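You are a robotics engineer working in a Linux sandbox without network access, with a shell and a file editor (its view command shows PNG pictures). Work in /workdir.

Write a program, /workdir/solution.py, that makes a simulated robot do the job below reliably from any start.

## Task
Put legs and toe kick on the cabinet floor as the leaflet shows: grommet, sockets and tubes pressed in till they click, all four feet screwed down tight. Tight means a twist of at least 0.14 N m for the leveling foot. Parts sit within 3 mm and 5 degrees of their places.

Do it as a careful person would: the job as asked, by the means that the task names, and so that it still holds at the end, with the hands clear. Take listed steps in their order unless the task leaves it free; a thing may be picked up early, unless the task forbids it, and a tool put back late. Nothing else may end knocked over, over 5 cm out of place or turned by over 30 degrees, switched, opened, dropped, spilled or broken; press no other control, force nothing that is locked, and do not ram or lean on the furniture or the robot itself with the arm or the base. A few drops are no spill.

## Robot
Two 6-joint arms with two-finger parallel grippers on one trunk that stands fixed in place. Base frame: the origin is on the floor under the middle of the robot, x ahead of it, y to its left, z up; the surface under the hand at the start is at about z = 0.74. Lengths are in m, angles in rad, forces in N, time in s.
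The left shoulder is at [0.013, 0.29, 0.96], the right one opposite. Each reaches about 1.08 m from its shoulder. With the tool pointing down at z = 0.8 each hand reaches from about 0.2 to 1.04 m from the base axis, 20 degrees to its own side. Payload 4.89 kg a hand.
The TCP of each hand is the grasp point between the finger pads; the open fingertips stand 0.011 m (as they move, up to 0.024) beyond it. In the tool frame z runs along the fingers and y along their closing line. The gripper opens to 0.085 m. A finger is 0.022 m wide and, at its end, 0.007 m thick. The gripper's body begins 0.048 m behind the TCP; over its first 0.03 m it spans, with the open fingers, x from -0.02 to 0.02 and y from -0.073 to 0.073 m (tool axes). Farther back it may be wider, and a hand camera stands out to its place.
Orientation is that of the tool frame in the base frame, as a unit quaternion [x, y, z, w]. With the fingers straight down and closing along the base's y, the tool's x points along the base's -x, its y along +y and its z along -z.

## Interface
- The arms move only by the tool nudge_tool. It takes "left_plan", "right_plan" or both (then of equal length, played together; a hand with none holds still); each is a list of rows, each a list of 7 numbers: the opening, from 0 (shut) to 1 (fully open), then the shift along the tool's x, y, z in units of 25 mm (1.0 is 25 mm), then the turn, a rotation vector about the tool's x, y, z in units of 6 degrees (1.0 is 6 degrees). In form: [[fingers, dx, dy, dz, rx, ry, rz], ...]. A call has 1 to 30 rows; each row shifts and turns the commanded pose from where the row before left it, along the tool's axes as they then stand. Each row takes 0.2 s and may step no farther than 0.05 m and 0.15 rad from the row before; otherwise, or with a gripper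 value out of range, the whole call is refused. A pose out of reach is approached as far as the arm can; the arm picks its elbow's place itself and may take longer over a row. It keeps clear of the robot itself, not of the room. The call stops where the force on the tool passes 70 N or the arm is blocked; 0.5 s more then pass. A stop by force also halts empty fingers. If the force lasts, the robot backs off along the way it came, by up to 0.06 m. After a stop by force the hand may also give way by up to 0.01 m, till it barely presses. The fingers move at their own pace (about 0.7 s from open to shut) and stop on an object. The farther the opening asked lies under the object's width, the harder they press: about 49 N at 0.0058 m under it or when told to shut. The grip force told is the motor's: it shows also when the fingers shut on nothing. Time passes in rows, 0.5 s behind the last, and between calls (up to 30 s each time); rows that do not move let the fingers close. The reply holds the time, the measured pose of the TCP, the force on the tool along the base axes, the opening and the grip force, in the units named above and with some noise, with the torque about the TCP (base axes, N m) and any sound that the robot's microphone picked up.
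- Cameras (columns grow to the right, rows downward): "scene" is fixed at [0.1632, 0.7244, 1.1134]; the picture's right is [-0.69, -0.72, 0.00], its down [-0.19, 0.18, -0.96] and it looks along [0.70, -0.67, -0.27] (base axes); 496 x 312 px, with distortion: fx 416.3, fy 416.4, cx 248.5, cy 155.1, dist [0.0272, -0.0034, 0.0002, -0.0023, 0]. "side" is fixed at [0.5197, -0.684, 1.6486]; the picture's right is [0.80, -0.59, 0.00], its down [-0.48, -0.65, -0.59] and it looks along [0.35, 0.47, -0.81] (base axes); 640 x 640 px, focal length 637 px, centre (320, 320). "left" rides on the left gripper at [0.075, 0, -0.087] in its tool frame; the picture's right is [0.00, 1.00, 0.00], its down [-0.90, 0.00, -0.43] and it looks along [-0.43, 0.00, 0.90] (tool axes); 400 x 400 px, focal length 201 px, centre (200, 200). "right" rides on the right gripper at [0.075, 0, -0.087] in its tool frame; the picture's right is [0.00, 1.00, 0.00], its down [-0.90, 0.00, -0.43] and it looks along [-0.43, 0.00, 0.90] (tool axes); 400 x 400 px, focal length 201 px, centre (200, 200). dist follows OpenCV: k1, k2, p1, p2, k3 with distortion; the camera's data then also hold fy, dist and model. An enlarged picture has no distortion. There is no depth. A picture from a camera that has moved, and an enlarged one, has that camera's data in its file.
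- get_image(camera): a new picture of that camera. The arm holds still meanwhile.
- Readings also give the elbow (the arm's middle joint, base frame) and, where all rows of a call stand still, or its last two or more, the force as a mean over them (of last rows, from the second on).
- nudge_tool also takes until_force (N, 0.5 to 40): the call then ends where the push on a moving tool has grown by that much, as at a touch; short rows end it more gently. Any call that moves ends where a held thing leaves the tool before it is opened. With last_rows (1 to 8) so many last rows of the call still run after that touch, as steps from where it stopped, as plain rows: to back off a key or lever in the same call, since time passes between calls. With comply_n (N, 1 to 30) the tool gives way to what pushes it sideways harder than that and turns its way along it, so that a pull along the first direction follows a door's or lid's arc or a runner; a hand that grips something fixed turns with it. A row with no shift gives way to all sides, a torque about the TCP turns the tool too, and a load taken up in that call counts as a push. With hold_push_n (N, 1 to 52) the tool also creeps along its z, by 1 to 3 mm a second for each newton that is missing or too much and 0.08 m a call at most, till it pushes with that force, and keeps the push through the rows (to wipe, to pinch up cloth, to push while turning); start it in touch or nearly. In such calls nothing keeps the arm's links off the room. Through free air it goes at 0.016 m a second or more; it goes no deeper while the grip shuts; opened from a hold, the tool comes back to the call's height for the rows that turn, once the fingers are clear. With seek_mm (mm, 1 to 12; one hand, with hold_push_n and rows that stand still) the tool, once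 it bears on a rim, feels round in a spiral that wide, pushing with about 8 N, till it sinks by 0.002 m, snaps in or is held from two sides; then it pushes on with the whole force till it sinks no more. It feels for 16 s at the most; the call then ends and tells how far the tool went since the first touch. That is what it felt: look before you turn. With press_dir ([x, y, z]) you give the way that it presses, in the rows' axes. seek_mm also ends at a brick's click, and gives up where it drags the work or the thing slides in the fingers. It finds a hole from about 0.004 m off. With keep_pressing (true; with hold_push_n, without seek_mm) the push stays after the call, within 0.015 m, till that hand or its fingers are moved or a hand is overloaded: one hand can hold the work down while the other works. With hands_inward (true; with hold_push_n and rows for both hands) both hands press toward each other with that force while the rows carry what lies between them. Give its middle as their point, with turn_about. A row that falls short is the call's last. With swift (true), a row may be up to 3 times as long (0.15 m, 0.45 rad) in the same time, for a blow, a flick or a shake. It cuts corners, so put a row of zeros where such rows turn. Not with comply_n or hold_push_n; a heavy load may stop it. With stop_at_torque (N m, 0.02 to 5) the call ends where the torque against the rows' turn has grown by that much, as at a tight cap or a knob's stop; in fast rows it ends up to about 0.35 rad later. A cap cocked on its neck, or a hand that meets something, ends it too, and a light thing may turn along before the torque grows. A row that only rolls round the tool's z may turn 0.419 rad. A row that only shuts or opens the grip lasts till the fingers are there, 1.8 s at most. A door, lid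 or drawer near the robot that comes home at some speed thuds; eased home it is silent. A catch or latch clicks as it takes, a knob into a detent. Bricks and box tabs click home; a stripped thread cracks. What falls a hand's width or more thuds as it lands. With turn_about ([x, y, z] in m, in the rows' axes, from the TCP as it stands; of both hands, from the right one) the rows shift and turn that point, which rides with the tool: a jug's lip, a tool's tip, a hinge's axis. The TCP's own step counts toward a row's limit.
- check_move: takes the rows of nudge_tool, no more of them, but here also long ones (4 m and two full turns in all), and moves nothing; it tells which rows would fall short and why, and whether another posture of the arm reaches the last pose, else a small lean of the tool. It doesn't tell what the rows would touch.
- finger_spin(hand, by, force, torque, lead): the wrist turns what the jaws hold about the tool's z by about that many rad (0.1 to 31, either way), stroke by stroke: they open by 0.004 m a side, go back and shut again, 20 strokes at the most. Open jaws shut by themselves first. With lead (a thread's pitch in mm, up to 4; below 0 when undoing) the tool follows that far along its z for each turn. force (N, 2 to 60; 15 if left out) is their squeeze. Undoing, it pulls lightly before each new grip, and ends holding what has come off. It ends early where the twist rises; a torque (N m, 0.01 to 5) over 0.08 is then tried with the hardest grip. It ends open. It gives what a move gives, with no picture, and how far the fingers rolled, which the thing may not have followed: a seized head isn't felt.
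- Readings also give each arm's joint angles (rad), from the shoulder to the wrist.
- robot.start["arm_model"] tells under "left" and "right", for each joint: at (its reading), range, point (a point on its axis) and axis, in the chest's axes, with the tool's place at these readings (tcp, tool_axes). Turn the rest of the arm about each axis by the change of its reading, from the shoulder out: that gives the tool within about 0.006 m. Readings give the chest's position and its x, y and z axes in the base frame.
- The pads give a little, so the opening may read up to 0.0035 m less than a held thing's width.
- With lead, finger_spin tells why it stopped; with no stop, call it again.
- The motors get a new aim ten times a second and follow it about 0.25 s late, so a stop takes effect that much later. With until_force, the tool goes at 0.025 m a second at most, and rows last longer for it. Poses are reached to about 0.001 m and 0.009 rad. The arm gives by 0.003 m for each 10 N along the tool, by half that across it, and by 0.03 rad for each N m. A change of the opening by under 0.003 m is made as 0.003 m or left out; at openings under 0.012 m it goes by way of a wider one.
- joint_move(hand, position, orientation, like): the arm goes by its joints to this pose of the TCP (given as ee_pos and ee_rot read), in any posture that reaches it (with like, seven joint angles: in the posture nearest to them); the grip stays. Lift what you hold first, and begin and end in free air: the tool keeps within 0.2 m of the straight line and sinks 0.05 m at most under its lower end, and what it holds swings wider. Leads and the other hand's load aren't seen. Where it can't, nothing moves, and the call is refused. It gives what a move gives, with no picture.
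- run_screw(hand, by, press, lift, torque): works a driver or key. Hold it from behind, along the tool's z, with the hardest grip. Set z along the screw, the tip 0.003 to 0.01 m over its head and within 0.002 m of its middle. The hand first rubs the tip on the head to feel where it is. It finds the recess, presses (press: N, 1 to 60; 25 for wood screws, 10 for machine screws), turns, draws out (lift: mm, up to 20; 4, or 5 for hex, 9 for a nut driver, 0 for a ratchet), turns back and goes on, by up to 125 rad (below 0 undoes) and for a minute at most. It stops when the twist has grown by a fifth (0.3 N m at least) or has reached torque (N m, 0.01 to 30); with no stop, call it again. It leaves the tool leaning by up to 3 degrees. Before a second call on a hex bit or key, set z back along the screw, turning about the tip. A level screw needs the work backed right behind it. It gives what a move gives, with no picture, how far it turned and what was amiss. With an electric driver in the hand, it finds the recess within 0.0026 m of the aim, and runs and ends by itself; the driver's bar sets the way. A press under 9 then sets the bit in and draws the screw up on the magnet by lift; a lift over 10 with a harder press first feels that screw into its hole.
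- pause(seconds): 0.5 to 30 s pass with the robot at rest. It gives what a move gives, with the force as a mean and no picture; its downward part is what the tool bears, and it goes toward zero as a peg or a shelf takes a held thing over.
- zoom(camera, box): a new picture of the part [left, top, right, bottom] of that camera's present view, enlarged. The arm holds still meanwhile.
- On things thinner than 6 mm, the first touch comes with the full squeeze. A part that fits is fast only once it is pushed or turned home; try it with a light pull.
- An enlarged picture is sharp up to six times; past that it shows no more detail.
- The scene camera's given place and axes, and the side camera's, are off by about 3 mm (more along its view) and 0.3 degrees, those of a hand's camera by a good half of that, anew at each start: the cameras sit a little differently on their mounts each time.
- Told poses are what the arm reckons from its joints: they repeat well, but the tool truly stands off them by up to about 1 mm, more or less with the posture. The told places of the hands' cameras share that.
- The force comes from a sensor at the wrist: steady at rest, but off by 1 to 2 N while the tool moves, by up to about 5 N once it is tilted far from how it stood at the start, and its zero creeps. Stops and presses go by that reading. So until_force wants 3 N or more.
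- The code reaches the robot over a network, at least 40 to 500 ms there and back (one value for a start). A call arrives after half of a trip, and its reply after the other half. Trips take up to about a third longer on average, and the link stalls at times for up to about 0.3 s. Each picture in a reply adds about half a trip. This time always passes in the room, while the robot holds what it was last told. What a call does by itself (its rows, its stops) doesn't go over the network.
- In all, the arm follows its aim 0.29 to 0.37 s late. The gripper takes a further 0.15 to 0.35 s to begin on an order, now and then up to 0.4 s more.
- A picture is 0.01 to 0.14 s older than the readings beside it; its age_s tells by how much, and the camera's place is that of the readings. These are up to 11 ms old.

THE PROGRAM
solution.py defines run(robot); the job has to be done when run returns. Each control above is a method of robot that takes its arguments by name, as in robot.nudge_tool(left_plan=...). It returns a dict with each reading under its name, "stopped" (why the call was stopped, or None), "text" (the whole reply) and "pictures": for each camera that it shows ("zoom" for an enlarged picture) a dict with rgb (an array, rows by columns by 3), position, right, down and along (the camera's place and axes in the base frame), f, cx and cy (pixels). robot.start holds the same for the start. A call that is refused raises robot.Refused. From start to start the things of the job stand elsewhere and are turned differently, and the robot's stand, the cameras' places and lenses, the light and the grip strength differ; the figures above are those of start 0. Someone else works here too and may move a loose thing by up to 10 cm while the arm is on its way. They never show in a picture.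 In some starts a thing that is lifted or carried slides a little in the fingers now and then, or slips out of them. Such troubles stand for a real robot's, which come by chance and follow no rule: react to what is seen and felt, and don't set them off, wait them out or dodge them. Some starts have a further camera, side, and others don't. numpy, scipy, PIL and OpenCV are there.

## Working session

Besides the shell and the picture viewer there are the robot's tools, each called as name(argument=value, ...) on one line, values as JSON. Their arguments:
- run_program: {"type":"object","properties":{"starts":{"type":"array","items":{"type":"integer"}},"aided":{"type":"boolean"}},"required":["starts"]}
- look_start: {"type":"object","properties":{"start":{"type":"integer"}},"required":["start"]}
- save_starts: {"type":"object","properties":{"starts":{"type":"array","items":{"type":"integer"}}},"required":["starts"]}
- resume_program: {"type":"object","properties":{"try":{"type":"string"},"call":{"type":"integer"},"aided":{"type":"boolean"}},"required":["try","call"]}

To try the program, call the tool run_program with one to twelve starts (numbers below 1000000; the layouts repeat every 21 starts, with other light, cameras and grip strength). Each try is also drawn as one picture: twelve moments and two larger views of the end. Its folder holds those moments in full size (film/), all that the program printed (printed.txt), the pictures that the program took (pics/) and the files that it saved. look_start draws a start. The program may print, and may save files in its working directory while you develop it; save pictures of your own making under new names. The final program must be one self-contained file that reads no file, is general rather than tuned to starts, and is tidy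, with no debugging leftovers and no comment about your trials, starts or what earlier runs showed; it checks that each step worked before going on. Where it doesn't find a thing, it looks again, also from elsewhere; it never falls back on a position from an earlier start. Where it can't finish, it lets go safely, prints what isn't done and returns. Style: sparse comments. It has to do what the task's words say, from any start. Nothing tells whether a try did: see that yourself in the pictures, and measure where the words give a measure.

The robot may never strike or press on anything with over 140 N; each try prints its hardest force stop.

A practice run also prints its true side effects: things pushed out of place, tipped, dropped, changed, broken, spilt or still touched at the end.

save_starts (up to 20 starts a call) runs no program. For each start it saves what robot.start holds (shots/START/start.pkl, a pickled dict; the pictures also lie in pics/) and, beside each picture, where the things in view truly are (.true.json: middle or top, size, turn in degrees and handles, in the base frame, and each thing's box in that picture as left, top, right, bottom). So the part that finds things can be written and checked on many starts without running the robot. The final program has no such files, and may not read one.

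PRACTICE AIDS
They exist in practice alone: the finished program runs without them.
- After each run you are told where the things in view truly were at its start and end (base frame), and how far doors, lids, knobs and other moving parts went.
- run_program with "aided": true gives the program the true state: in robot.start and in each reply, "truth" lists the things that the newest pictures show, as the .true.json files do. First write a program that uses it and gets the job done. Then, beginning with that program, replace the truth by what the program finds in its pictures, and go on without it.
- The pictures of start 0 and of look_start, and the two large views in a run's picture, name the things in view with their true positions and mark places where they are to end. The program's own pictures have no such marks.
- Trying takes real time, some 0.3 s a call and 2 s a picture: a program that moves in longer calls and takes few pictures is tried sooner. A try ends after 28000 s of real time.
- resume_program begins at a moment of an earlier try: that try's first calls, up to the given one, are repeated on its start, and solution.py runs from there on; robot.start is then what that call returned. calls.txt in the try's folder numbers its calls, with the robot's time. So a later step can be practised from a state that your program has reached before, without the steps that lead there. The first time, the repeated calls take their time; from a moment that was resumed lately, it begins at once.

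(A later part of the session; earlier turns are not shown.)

run_program(starts=[12,13,14,15,16,17,18,19,20,8], aided=true)

```text
start 12: the program ran to its end; ended at 2130 s after 1038 calls; force stops 1, the hardest at 70 N; side effects: none; picture: runs/013_start12/film.png
truly, at the start (base frame, m): toe kick board middle [0.783, 0.193, 0.785], turned 4.0 degrees; pipe grommet middle [0.817, -0.543, 0.751], turned 83.0 degrees; leg socket middle [0.638, -0.223, 0.759], turned 86.0 degrees; leg socket middle [0.804, -0.339, 0.759], turned -107.0 degrees; leg socket middle [0.937, -0.449, 0.759], turned -20.0 degrees; leg socket middle [1.073, -0.374, 0.759], turned -73.0 degrees; leg tube middle [0.7, -0.538, 0.755], turned 13.0 degrees; leg tube middle [0.677, -0.323, 0.755], turned 59.0 degrees; leg tube middle [1.054, -0.299, 0.755], turned -9.0 degrees; leg tube middle [0.839, -0.465, 0.755], turned 158.0 degrees; leveling foot middle [0.651, 0.32, 0.758], turned -34.0 degrees; leveling foot middle [0.839, 0.426, 0.758], turned -62.0 degrees; leveling foot middle [0.87, 0.32, 0.758], turned 45.0 degrees; leveling foot middle [1.043, 0.314, 0.758], turned 145.0 degrees; slotted rest middle [0.784, 0.167, 0.754], turned 4.0 degrees; cabinet floor panel middle [0.825, -0.05, 0.749], turned -90.0 degrees
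truly, at the end (base frame, m): toe kick board middle [0.757, -0.051, 0.795], turned -90.0 degrees; pipe grommet middle [0.835, -0.051, 0.757], turned 134.0 degrees; leg socket middle [0.9, 0.064, 0.766], turned 116.0 degrees; leg socket middle [0.77, 0.064, 0.766], turned -77.0 degrees; leg socket middle [0.9, -0.166, 0.766], turned 1.0 degrees; leg socket middle [0.77, -0.166, 0.766], turned -61.0 degrees; leg tube middle [0.9, 0.064, 0.807], turned -163.0 degrees; leg tube middle [0.9, -0.166, 0.807], turned 161.0 degrees; leg tube middle [0.77, 0.064, 0.807], turned -165.0 degrees; leg tube middle [0.77, -0.166, 0.807], turned 180.0 degrees; leveling foot middle [0.9, -0.166, 0.848], turned -65.0 degrees; leveling foot middle [0.77, -0.166, 0.848], turned 145.0 degrees; leveling foot middle [0.9, 0.064, 0.848], turned 36.0 degrees; leveling foot middle [0.77, 0.064, 0.848], turned -175.0 degrees
Trying again: the hand met something on its way to the tube.
Looking again: the tube slipped out of the fingers.
Trying again: the hand met something on its way to the tube.
Trying again: the fingers did not close on the tube.
Looking again: the foot slipped out of the fingers.
left to do 0 time 2130.0 cpu 216

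start 13: the program ran to its end; ended at 2400 s after 963 calls; force stops 0; side effects: none; picture: runs/013_start13/film.png
truly, at the start (base frame, m): toe kick board middle [0.781, 0.199, 0.785], turned 4.0 degrees; pipe grommet middle [0.835, -0.386, 0.751], turned 168.0 degrees; leg socket middle [0.64, -0.447, 0.759], turned -13.0 degrees; leg socket middle [0.665, -0.264, 0.759], turned 175.0 degrees; leg socket middle [0.859, -0.285, 0.759], turned 130.0 degrees; leg socket middle [1.016, -0.238, 0.759], turned 84.0 degrees; leg tube middle [0.736, -0.512, 0.755], turned 126.0 degrees; leg tube middle [0.921, -0.472, 0.755], turned -35.0 degrees; leg tube middle [0.616, -0.324, 0.755], turned -174.0 degrees; leg tube middle [0.944, -0.366, 0.755], turned 10.0 degrees; leveling foot middle [0.94, 0.381, 0.758], turned 23.0 degrees; leveling foot middle [0.855, 0.319, 0.758], turned -75.0 degrees; leveling foot middle [0.842, 0.445, 0.758], turned -61.0 degrees; leveling foot middle [1.004, 0.26, 0.758], turned 31.0 degrees; slotted rest middle [0.783, 0.173, 0.754], turned 4.0 degrees; cabinet floor panel middle [0.825, -0.05, 0.749], turned -90.0 degrees
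truly, at the end (base frame, m): toe kick board middle [0.756, -0.049, 0.795], turned -90.0 degrees; pipe grommet middle [0.835, -0.05, 0.757], turned -160.0 degrees; leg socket middle [0.771, 0.065, 0.766], turned 31.0 degrees; leg socket middle [0.901, 0.065, 0.766], turned -116.0 degrees; leg socket middle [0.9, -0.165, 0.766], turned 151.0 degrees; leg socket middle [0.77, -0.165, 0.766], turned -24.0 degrees; leg tube middle [0.9, -0.165, 0.807], turned 55.0 degrees; leg tube middle [0.77, -0.165, 0.807], turned 179.0 degrees; leg tube middle [0.901, 0.065, 0.807], turned 170.0 degrees; leg tube middle [0.771, 0.065, 0.807], turned -139.0 degrees; leveling foot middle [0.771, 0.065, 0.848], turned -7.0 degrees; leveling foot middle [0.9, -0.165, 0.848], turned -105.0 degrees; leveling foot middle [0.901, 0.065, 0.848], turned -82.0 degrees; leveling foot middle [1.071, 0.291, 0.758], turned -121.0 degrees
Looking again: the grommet slipped out of the fingers.
Looking again: the socket slipped out of the fingers.
Looking again: the socket slipped out of the fingers.
Trying again: the fingers did not close on the socket.
Trying again: the fingers did not close on the socket.
Trying again: the fingers did not close on the socket.
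Trying again: the fingers did not close on the socket.
Looking again: the tube slipped out of the fingers.
Looking again: the toe kick slipped out of the fingers.
Trying again: the foot did not come tight.
Looking again: the foot slipped out of the fingers.
FAILED foot 4 no foot could be brought to its place
left to do 0 time 2399.5 cpu 408

start 14: the program ran to its end; ended at 1898 s after 873 calls; force stops 0; side effects: none; picture: runs/013_start14/film.png
truly, at the start (base frame, m): toe kick board middle [0.798, 0.194, 0.785], turned 4.0 degrees; pipe grommet middle [0.777, -0.516, 0.751], turned 100.0 degrees; leg socket middle [0.915, -0.315, 0.759], turned 99.0 degrees; leg socket middle [0.691, -0.286, 0.759], turned 84.0 degrees; leg socket middle [0.648, -0.153, 0.759], turned -103.0 degrees; leg socket middle [1.01, -0.284, 0.759], turned 68.0 degrees; leg tube middle [0.803, -0.285, 0.755], turned -8.0 degrees; leg tube middle [0.639, -0.357, 0.755], turned -171.0 degrees; leg tube middle [0.956, -0.409, 0.755], turned -87.0 degrees; leg tube middle [0.74, -0.418, 0.755], turned -79.0 degrees; leveling foot middle [0.631, 0.317, 0.758], turned -65.0 degrees; leveling foot middle [0.826, 0.306, 0.758], turned -172.0 degrees; leveling foot middle [0.73, 0.422, 0.758], turned -79.0 degrees; leveling foot middle [0.988, 0.392, 0.758], turned -127.0 degrees; slotted rest middle [0.8, 0.168, 0.754], turned 4.0 degrees; cabinet floor panel middle [0.825, -0.05, 0.749], turned -90.0 degrees
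truly, at the end (base frame, m): 
Looking again: the grommet slipped out of the fingers.
Looking again: the socket slipped out of the fingers.
Looking again: the toe kick slipped out of the fingers.
Looking again: the foot slipped out of the fingers.
Looking again: the foot slipped out of the fingers.
Trying again: the foot did not come tight.
Trying again: the foot did not come tight.
Trying again: the foot did not come tight.
Trying again: the foot did not come tight.
Trying again: the foot did not come tight.
Trying again: the foot did not come tight.
Trying again: the foot did not come tight.
FAILED foot 3 the foot did not come tight
FAILED foot 4 no foot could be brought to its place
left to do 0 time 1897.8 cpu 295

start 15: the program ran to its end; ended at 1724 s after 868 calls; force stops 0; side effects: none; picture: runs/013_start15/film.png
truly, at the start (base frame, m): toe kick board middle [0.791, 0.3, 0.785], turned 6.0 degrees; pipe grommet middle [0.669, -0.503, 0.751], turned 79.0 degrees; leg socket middle [0.826, -0.411, 0.759], turned -65.0 degrees; leg socket middle [0.64, -0.405, 0.759], turned 176.0 degrees; leg socket middle [0.826, -0.274, 0.759], turned -162.0 degrees; leg socket middle [1.062, -0.292, 0.759], turned 170.0 degrees; leg tube middle [0.725, -0.301, 0.755], turned -110.0 degrees; leg tube middle [0.661, 0.037, 0.755], turned 123.0 degrees; leg tube middle [1.0, -0.128, 0.755], turned 76.0 degrees; leg tube middle [0.95, -0.363, 0.755], turned -148.0 degrees; leveling foot middle [0.743, 0.544, 0.758], turned 70.0 degrees; leveling foot middle [0.797, 0.456, 0.758], turned 119.0 degrees; leveling foot middle [1.049, 0.388, 0.758], turned -132.0 degrees; leveling foot middle [0.964, 0.493, 0.758], turned 39.0 degrees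; slotted rest middle [0.794, 0.274, 0.754], turned 6.0 degrees; cabinet floor panel middle [0.825, 0.0, 0.749], turned -90.0 degrees
truly, at the end (base frame, m): 
Looking again: the socket slipped out of the fingers.
FAILED tube 4 no tube could be brought to its place
Looking again: the foot slipped out of the fingers.
Trying again: the foot did not come tight.
Trying again: the foot did not come tight.
Trying again: the foot did not come tight.
Trying again: the foot did not come tight.
Trying again: the foot did not come tight.
Trying again: the foot did not come tight.
Trying again: the foot did not come tight.
FAILED foot 2 the foot did not come tight
left to do 0 time 1723.9 cpu 183

start 16: the program ran to its end; ended at 2409 s after 1104 calls; force stops 0; side effects: none; picture: runs/013_start16/film.png
truly, at the start (base frame, m): toe kick board middle [0.835, 0.255, 0.785], turned 10.0 degrees; pipe grommet middle [0.679, -0.215, 0.751], turned 30.0 degrees; leg socket middle [0.859, -0.342, 0.759], turned -63.0 degrees; leg socket middle [0.651, -0.128, 0.759], turned 154.0 degrees; leg socket middle [0.644, 0.048, 0.759], turned -106.0 degrees; leg socket middle [0.975, -0.217, 0.759], turned 127.0 degrees; leg tube middle [0.636, -0.397, 0.755], turned 7.0 degrees; leg tube middle [0.941, -0.454, 0.755], turned -77.0 degrees; leg tube middle [0.811, -0.456, 0.755], turned 36.0 degrees; leg tube middle [0.989, -0.104, 0.755], turned -108.0 degrees; leveling foot middle [0.839, 0.454, 0.758], turned -46.0 degrees; leveling foot middle [0.666, 0.479, 0.758], turned -124.0 degrees; leveling foot middle [0.742, 0.388, 0.758], turned 26.0 degrees; leveling foot middle [1.02, 0.456, 0.758], turned 168.0 degrees; slotted rest middle [0.839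, 0.229, 0.754], turned 10.0 degrees
truly, at the end (base frame, m): toe kick board middle [0.757, -0.306, 0.774], turned -30.0 degrees; pipe grommet middle [0.835, -0.001, 0.757], turned -2.0 degrees; leg socket middle [0.9, -0.116, 0.766], turned -56.0 degrees; leg socket middle [0.771, 0.114, 0.766], turned 170.0 degrees; leg socket middle [0.901, 0.114, 0.766], turned -96.0 degrees; leg socket middle [0.77, -0.116, 0.766], turned 164.0 degrees; leg tube middle [0.77, -0.116, 0.807], turned 88.0 degrees; leg tube middle [0.9, -0.116, 0.807], turned 102.0 degrees; leg tube middle [0.901, 0.114, 0.807], turned -138.0 degrees; leg tube middle [0.771, 0.114, 0.807], turned -143.0 degrees; leveling foot middle [0.77, -0.116, 0.848], turned -87.0 degrees; leveling foot middle [0.771, 0.114, 0.848], turned -150.0 degrees; leveling foot middle [0.901, 0.114, 0.848], turned 5.0 degrees; leveling foot middle [0.9, -0.116, 0.848], turned 129.0 degrees
Looking again: the grommet slipped out of the fingers.
Looking again: the tube slipped out of the fingers.
Looking again: the tube slipped out of the fingers.
Looking again: the toe kick slipped out of the fingers.
FAILED toe kick 0 no toe kick could be brought to its place
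Trying again: the foot did not come tight.
Looking again: the foot slipped out of the fingers.
Trying again: the foot did not come tight.
Trying again: the foot did not come tight.
Trying again: the foot did not come tight.
left to do 0 time 2408.9 cpu 267

start 17: the program ran to its end; ended at 2294 s after 954 calls; force stops 0; side effects: none; picture: runs/013_start17/film.png
truly, at the start (base frame, m): toe kick board middle [0.825, 0.208, 0.785], turned 16.0 degrees; pipe grommet middle [0.994, -0.37, 0.751], turned -38.0 degrees; leg socket middle [0.728, -0.397, 0.759], turned 3.0 degrees; leg socket middle [0.866, -0.352, 0.759], turned -16.0 degrees; leg socket middle [0.8, -0.476, 0.759], turned 72.0 degrees; leg socket middle [0.698, -0.498, 0.759], turned 124.0 degrees; leg tube middle [0.656, -0.381, 0.755], turned -87.0 degrees; leg tube middle [0.771, -0.307, 0.755], turned 161.0 degrees; leg tube middle [0.899, -0.463, 0.755], turned -92.0 degrees; leg tube middle [0.661, -0.298, 0.755], turned 12.0 degrees; leveling foot middle [0.647, 0.415, 0.758], turned 4.0 degrees; leveling foot middle [1.058, 0.305, 0.758], turned 46.0 degrees; leveling foot middle [0.766, 0.355, 0.758], turned 136.0 degrees; leveling foot middle [0.891, 0.428, 0.758], turned 118.0 degrees; slotted rest middle [0.832, 0.183, 0.754], turned 16.0 degrees
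truly, at the end (base frame, m): toe kick board middle [0.756, -0.049, 0.795], turned -90.0 degrees; pipe grommet middle [0.835, -0.05, 0.757], turned -16.0 degrees; leg socket middle [0.9, 0.065, 0.766], turned 145.0 degrees; leg socket middle [0.77, 0.065, 0.766], turned 23.0 degrees; leg socket middle [0.77, -0.165, 0.766], turned 91.0 degrees; leg socket middle [0.9, -0.165, 0.766], turned 154.0 degrees; leg tube middle [0.9, -0.165, 0.807], turned 156.0 degrees; leg tube middle [0.9, 0.065, 0.807], turned -102.0 degrees; leg tube middle [0.77, -0.165, 0.807], turned -169.0 degrees; leg tube middle [0.77, 0.065, 0.807], turned -156.0 degrees; leveling foot middle [0.9, 0.065, 0.848], turned -16.0 degrees; leveling foot middle [0.77, 0.065, 0.848], turned 25.0 degrees; leveling foot middle [0.664, 0.406, 0.758], turned -35.0 degrees; leveling foot middle [0.9, -0.165, 0.848], turned 69.0 degrees
Looking again: the socket slipped out of the fingers.
Looking again: the tube slipped out of the fingers.
Looking again: the tube slipped out of the fingers.
Looking again: the toe kick slipped out of the fingers.
Looking again: the foot slipped out of the fingers.
Looking again: the foot slipped out of the fingers.
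FAILED foot 4 no foot could be brought to its place
left to do 0 time 2293.5 cpu 280

start 18: the program ran to its end; ended at 1840 s after 837 calls; force stops 0; side effects: none; picture: runs/013_start18/film.png
truly, at the start (base frame, m): toe kick board middle [0.81, 0.287, 0.785], turned 2.0 degrees; pipe grommet middle [0.662, -0.289, 0.751], turned 96.0 degrees; leg socket middle [0.632, -0.204, 0.759], turned -169.0 degrees; leg socket middle [0.841, -0.186, 0.759], turned 40.0 degrees; leg socket middle [0.743, -0.278, 0.759], turned 16.0 degrees; leg socket middle [1.019, -0.259, 0.759], turned -95.0 degrees; leg tube middle [0.75, -0.38, 0.755], turned 163.0 degrees; leg tube middle [0.952, -0.401, 0.755], turned -176.0 degrees; leg tube middle [0.874, -0.314, 0.755], turned -173.0 degrees; leg tube middle [0.978, -0.167, 0.755], turned 162.0 degrees; leveling foot middle [0.65, 0.2, 0.758], turned -103.0 degrees; leveling foot middle [0.732, 0.393, 0.758], turned 79.0 degrees; leveling foot middle [0.822, 0.431, 0.758], turned 13.0 degrees; leveling foot middle [0.902, 0.445, 0.758], turned 11.0 degrees; slotted rest middle [0.811, 0.261, 0.754], turned 2.0 degrees; cabinet floor panel middle [0.826, 0.05, 0.749], turned -90.0 degrees
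truly, at the end (base frame, m): toe kick board middle [0.81, 0.287, 0.785], turned 2.0 degrees; pipe grommet middle [0.835, 0.05, 0.757], turned 131.0 degrees; leg socket middle [0.901, 0.164, 0.766], turned -140.0 degrees; leg socket middle [0.9, -0.066, 0.766], turned 40.0 degrees; leg socket middle [0.762, -0.19, 0.759], turned -33.0 degrees; leg socket middle [0.771, 0.165, 0.766], turned -76.0 degrees; leg tube middle [0.901, 0.164, 0.807], turned -120.0 degrees; leg tube middle [0.771, 0.165, 0.807], turned -65.0 degrees; leg tube middle [0.9, -0.066, 0.807], turned -80.0 degrees; leg tube middle [0.978, -0.167, 0.755], turned 162.0 degrees; leveling foot middle [0.65, 0.2, 0.758], turned -103.0 degrees; leveling foot middle [0.901, 0.164, 0.848], turned 65.0 degrees; leveling foot middle [0.771, 0.165, 0.848], turned -8.0 degrees; leveling foot middle [0.9, -0.066, 0.848], turned -29.0 degrees; slotted rest middle [0.811, 0.261, 0.754], turned 2.0 degrees
Looking again: the grommet slipped out of the fingers.
Looking again: the socket slipped out of the fingers.
Trying again: the fingers did not close on the socket.
Trying again: the fingers did not close on the socket.
Trying again: the fingers did not close on the socket.
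Trying again: the fingers did not close on the socket.
Trying again: the fingers did not close on the socket.
Trying again: the fingers did not close on the socket.
Trying again: the fingers did not close on the socket.
Trying again: the fingers did not close on the socket.
FAILED socket 4 the fingers did not close on the socket
Trying again: the foot did not come tight.
left to do 0 time 1840.1 cpu 329

start 19: the program ran to its end; ended at 2125 s after 887 calls; force stops 0; side effects: none; picture: runs/013_start19/film.png
truly, at the start (base frame, m): toe kick board middle [0.804, 0.203, 0.785], turned 1.0 degrees; pipe grommet middle [0.676, -0.514, 0.751], turned 138.0 degrees; leg socket middle [0.981, -0.404, 0.759], turned 64.0 degrees; leg socket middle [0.683, -0.3, 0.759], turned -54.0 degrees; leg socket middle [0.632, -0.091, 0.759], turned -154.0 degrees; leg socket middle [0.837, -0.562, 0.759], turned 15.0 degrees; leg tube middle [0.738, -0.421, 0.755], turned -30.0 degrees; leg tube middle [0.812, -0.289, 0.755], turned 41.0 degrees; leg tube middle [0.839, -0.406, 0.755], turned 91.0 degrees; leg tube middle [0.942, -0.303, 0.755], turned 20.0 degrees; leveling foot middle [0.949, 0.42, 0.758], turned -85.0 degrees; leveling foot middle [0.687, 0.297, 0.758], turned -4.0 degrees; leveling foot middle [0.787, 0.313, 0.758], turned 13.0 degrees; leveling foot middle [1.019, 0.314, 0.758], turned -108.0 degrees; slotted rest middle [0.804, 0.177, 0.754], turned 1.0 degrees
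truly, at the end (base frame, m): toe kick board middle [0.757, -0.049, 0.795], turned -90.0 degrees; pipe grommet middle [0.835, -0.05, 0.757], turned 178.0 degrees; leg socket middle [0.77, -0.165, 0.766], turned 82.0 degrees; leg socket middle [0.77, 0.065, 0.766], turned -33.0 degrees; leg socket middle [0.9, 0.065, 0.766], turned -134.0 degrees; leg socket middle [0.9, -0.165, 0.766], turned 45.0 degrees; leg tube middle [0.9, 0.065, 0.807], turned -148.0 degrees; leg tube middle [0.77, 0.065, 0.807], turned -161.0 degrees; leg tube middle [0.9, -0.165, 0.807], turned 53.0 degrees; leg tube middle [0.77, -0.165, 0.807], turned -171.0 degrees; leveling foot middle [0.9, -0.165, 0.848], turned -126.0 degrees; leveling foot middle [0.9, 0.065, 0.848], turned -15.0 degrees; leveling foot middle [0.77, 0.065, 0.848], turned -7.0 degrees; leveling foot middle [0.77, -0.165, 0.848], turned -137.0 degrees
Looking again: the socket slipped out of the fingers.
Looking again: the tube slipped out of the fingers.
Looking again: the tube slipped out of the fingers.
Looking again: the tube slipped out of the fingers.
Looking again: the toe kick slipped out of the fingers.
left to do 0 time 2124.4 cpu 234

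start 20: the program ran to its end; ended at 1971 s after 874 calls; force stops 0; side effects: none; picture: runs/013_start20/film.png
truly, at the start (base frame, m): toe kick board middle [0.801, 0.294, 0.785], turned -3.0 degrees; pipe grommet middle [0.996, -0.155, 0.751], turned 22.0 degrees; leg socket middle [0.649, -0.18, 0.759], turned 5.0 degrees; leg socket middle [0.767, -0.356, 0.759], turned -26.0 degrees; leg socket middle [0.653, -0.102, 0.759], turned -178.0 degrees; leg socket middle [1.073, -0.259, 0.759], turned -63.0 degrees; leg tube middle [0.775, -0.506, 0.755], turned -47.0 degrees; leg tube middle [0.785, -0.206, 0.755], turned 146.0 degrees; leg tube middle [0.892, -0.225, 0.755], turned -94.0 degrees; leg tube middle [0.972, -0.366, 0.755], turned -172.0 degrees; leveling foot middle [0.69, 0.384, 0.758], turned 178.0 degrees; leveling foot middle [0.964, 0.429, 0.758], turned -120.0 degrees; leveling foot middle [0.768, 0.492, 0.758], turned 136.0 degrees; leveling foot middle [0.986, 0.549, 0.758], turned -110.0 degrees; slotted rest middle [0.799, 0.268, 0.754], turned -3.0 degrees; cabinet floor panel middle [0.825, 0.05, 0.749], turned -90.0 degrees
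truly, at the end (base frame, m): toe kick board middle [0.758, 0.051, 0.795], turned -90.0 degrees; pipe grommet middle [0.835, 0.05, 0.757], turned 48.0 degrees; leg socket middle [0.9, -0.065, 0.766], turned 10.0 degrees; leg socket middle [0.77, 0.165, 0.766], turned -25.0 degrees; leg socket middle [0.9, 0.165, 0.766], turned -168.0 degrees; leg socket middle [0.77, -0.065, 0.766], turned -162.0 degrees; leg tube middle [0.9, -0.065, 0.807], turned -150.0 degrees; leg tube middle [0.77, -0.065, 0.807], turned 60.0 degrees; leg tube middle [0.9, 0.165, 0.807], turned -59.0 degrees; leg tube middle [0.77, 0.165, 0.807], turned -91.0 degrees; leveling foot middle [0.9, 0.165, 0.848], turned 157.0 degrees; leveling foot middle [0.9, -0.065, 0.848], turned -164.0 degrees; leveling foot middle [0.772, 0.542, 0.758], turned -115.0 degrees; leveling foot middle [0.77, 0.165, 0.848], turned -131.0 degrees; slotted rest middle [0.799, 0.268, 0.754], turned -3.0 degrees
Looking again: the socket slipped out of the fingers.
Looking again: the socket slipped out of the fingers.
Looking again: the socket slipped out of the fingers.
Looking again: the tube slipped out of the fingers.
Looking again: the toe kick slipped out of the fingers.
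Looking again: the foot slipped out of the fingers.
FAILED foot 4 no foot could be brought to its place
left to do 0 time 1970.9 cpu 358

start 8: the program ran to its end; ended at 2627 s after 983 calls; force stops 0; side effects: none; picture: runs/013_start8/film.png
truly, at the start (base frame, m): toe kick board middle [0.802, 0.241, 0.785], turned 5.0 degrees; pipe grommet middle [0.886, -0.259, 0.751], turned 165.0 degrees; leg socket middle [0.862, -0.364, 0.759], turned 114.0 degrees; leg socket middle [0.652, -0.086, 0.759], turned 95.0 degrees; leg socket middle [0.715, -0.264, 0.759], turned 115.0 degrees; leg socket middle [0.967, -0.403, 0.759], turned 175.0 degrees; leg tube middle [0.662, -0.369, 0.755], turned 9.0 degrees; leg tube middle [0.785, -0.354, 0.755], turned 94.0 degrees; leg tube middle [0.649, -0.511, 0.755], turned 95.0 degrees; leg tube middle [0.827, -0.468, 0.755], turned 140.0 degrees; leveling foot middle [0.64, 0.366, 0.758], turned 5.0 degrees; leveling foot middle [0.775, 0.342, 0.758], turned -91.0 degrees; leveling foot middle [0.758, 0.448, 0.758], turned -5.0 degrees; leveling foot middle [1.059, 0.249, 0.758], turned 38.0 degrees; slotted rest middle [0.804, 0.215, 0.754], turned 5.0 degrees
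truly, at the end (base frame, m): toe kick board middle [0.757, -0.05, 0.795], turned -90.0 degrees; pipe grommet middle [0.835, -0.05, 0.757], turned 132.0 degrees; leg socket middle [0.9, -0.166, 0.766], turned 134.0 degrees; leg socket middle [0.901, 0.064, 0.766], turned 115.0 degrees; leg socket middle [0.771, 0.065, 0.766], turned 65.0 degrees; leg socket middle [0.77, -0.165, 0.766], turned 175.0 degrees; leg tube middle [0.77, -0.165, 0.807], turned 175.0 degrees; leg tube middle [0.9, -0.166, 0.807], turned -170.0 degrees; leg tube middle [0.771, 0.065, 0.807], turned -150.0 degrees; leg tube middle [0.901, 0.064, 0.807], turned -100.0 degrees; leveling foot middle [0.771, 0.065, 0.848], turned -55.0 degrees; leveling foot middle [0.901, 0.064, 0.848], turned -89.0 degrees; leveling foot middle [0.9, -0.166, 0.848], turned 104.0 degrees; leveling foot middle [1.05, 0.351, 0.758], turned -53.0 degrees
Looking again: the grommet slipped out of the fingers.
Looking again: the socket slipped out of the fingers.
Looking again: the tube slipped out of the fingers.
Looking again: the foot slipped out of the fingers.
Looking again: the foot slipped out of the fingers.
Looking again: the foot slipped out of the fingers.
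FAILED foot 4 no foot could be brought to its place
left to do 0 time 2627.1 cpu 375
```

```bash
cd /workdir && python3 sm.py 013 && wc -l src/*.py
```

```text
8: [0] (t3) <#81 drop grommet> [0] (t-5) G0 S1 S2 (weak) top S3 <#202 drop socket> [90] [105] re relay relay S4 (t3) T1 <#333 drop tube> [90] T2 T3 relay (move) re [90] T4 K (move) re <#502 drop foot> MISS#535 [76] s3.0 F1 <#717 drop foot> [76] (t-7) x x s3.0 F2 s3.0 F3 <#947 drop foot> [180] noplan noplan clearNone FAILED-F4
12: (t-3) G0 (t-6) x x (weak) top S1 S2 (move) re [0] S3 (weak) top S4 (t6) x x x T1 <#328 the hand met something on its way to the tube> <#341 drop tube> [90] <#364 the hand met something on its way to the tube> (t7) x T2 relay T3 <#470 the fingers did not close on the tube> relay T4 K <#556 drop foot> [76] s3.0 F1 s3.0 F2 s3.0 F3 relay (t4) s3.0 F4
13: (t-7) <#68 drop grommet> [0] G0 S1 <#137 drop socket> [2] S2 S3 <#202 drop socket> WRONG#216 WRONG#228 re <#237 the fingers did not close on the socket> WRONG#247 <#256 the fingers did not close on the socket> WRONG#266 re WRONG#278 <#287 the fingers did not close on the socket> WRONG#297 <#306 the fingers did not close on the socket> S4 T1 <#381 drop tube> [90] (t7) x T2 relay T3 relay T4 <#527 drop toe kick> [K95] relay [K0] K <#643 the foot did not come tight> s0.5 F1 <#737 drop foot> [180] s3.0 F2 (move) re [0] s3.0 F3 noplan noplan clearNone FAILED-F4
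14: <#68 drop grommet> [0] G0 S1 <#136 drop socket> [0] (weak) top S2 S3 S4 T1 (weak) top T2 T3 relay T4 <#358 drop toe kick> [K1] K <#409 drop foot> [76] (t-3) s3.0 F1 s3.0 F2 (t-4) <#637 drop foot> WRONG#651 relay WRONG#673 <#696 the foot did not come tight> FAILED-F3 noplan WRONG#859 noplan clearNone FAILED-F4
15: (weak) top G0 (move) re [0] <#109 drop socket> [0] (t5) x x x S1 S2 (t5) x x x S3 S4 [90] (t5) x T1 T2 T3 noplan noplan clearNone FAILED-T4 skipK (t-7) x x s3.0 F1 <#559 drop foot> WRONG#573 <#601 the foot did not come tight> FAILED-F2 s3.0 F3 skipF4
16: <#69 drop grommet> [0] top G0 (weak) top S1 S2 (t5) x S3 S4 (t-6) <#257 drop tube REAL> [90] T1 relay <#315 drop tube REAL> (move) [90] re [90] relay T2 T3 relay (t-4) x x T4 <#486 drop toe kick> [K97] relay [K89] noplan noplan clearNone FAILED-K s3.0 F1 (t-7) x x <#720 the foot did not come tight> s0.0 F2 <#792 drop foot> [0] s3.0 F3 <#915 the foot did not come tight> s0.0 F4
17: (t-5) G0 <#94 drop socket> [23] S1 S2 S3 S4 x x T1 (t6) <#279 drop tube> [90] T2 <#327 drop tube> (move) [90] re [90] T3 (t-7) x x T4 <#447 drop toe kick> [K30] K <#509 drop foot> (move) [0] re s3.0 F1 <#676 drop foot> MISS#698 [180] s3.0 F2 (t-4) s3.0 F3 noplan noplan clearNone FAILED-F4
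18: <#68 drop grommet> (move) [0] re [0] G0 (t-7) S1 <#164 drop socket> WRONG#178 WRONG#190 re S2 <#221 the fingers did not close on the socket> S3 WRONG#250 <#259 the fingers did not close on the socket> WRONG#263 <#272 the fingers did not close on the socket> WRONG#282 <#291 the fingers did not close on the socket> WRONG#295 <#305 the fingers did not close on the socket> (move) re WRONG#339 <#348 the fingers did not close on the socket> WRONG#352 <#361 the fingers did not close on the socket> WRONG#365 WRONG#377 re <#387 the fingers did not close on the socket> WRONG#392 <#401 the fingers did not close on the socket> FAILED-S4 T1 T2 T3 skipT4 skipK s3.0 F1 s3.0 F2 <#775 the foot did not come tight> s0.0 F3 skipF4
19: (move) re [0] (t4) (weak) top G0 S1 S2 <#156 drop socket> [0] S3 (weak) top S4 (move) re [90] <#244 drop tube> [90] T1 (t5) <#291 drop tube> [90] T2 relay (t5) T3 relay <#384 drop tube> [90] (t5) x (weak) top T4 <#449 drop toe kick> [K7] (t6) K (t4) s3.0 F1 s3.0 F2 s3.0 F3 s3.0 F4
20: [0] relay G0 S1 (t-4) (weak) top S2 (t-6) <#168 drop socket> [0] S3 <#214 drop socket> [90] [105] relay relay <#285 drop socket REAL> (move) [0] re [0] S4 T1 T2 <#389 drop tube> [90] (t6) x T3 (t5) T4 <#486 drop toe kick> [K1] K s3.0 F1 s3.0 F2 <#747 drop foot> [180] s3.0 F3 noplan noplan clearNone FAILED-F4
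  166 src/a_kin.py
  161 src/b_shapes.py
  161 src/c_view.py
   70 src/d_panel.py
  242 src/e_find.py
  342 src/f_plan.py
  138 src/g_arm.py
  487 src/h_job.py
 1767 total
```

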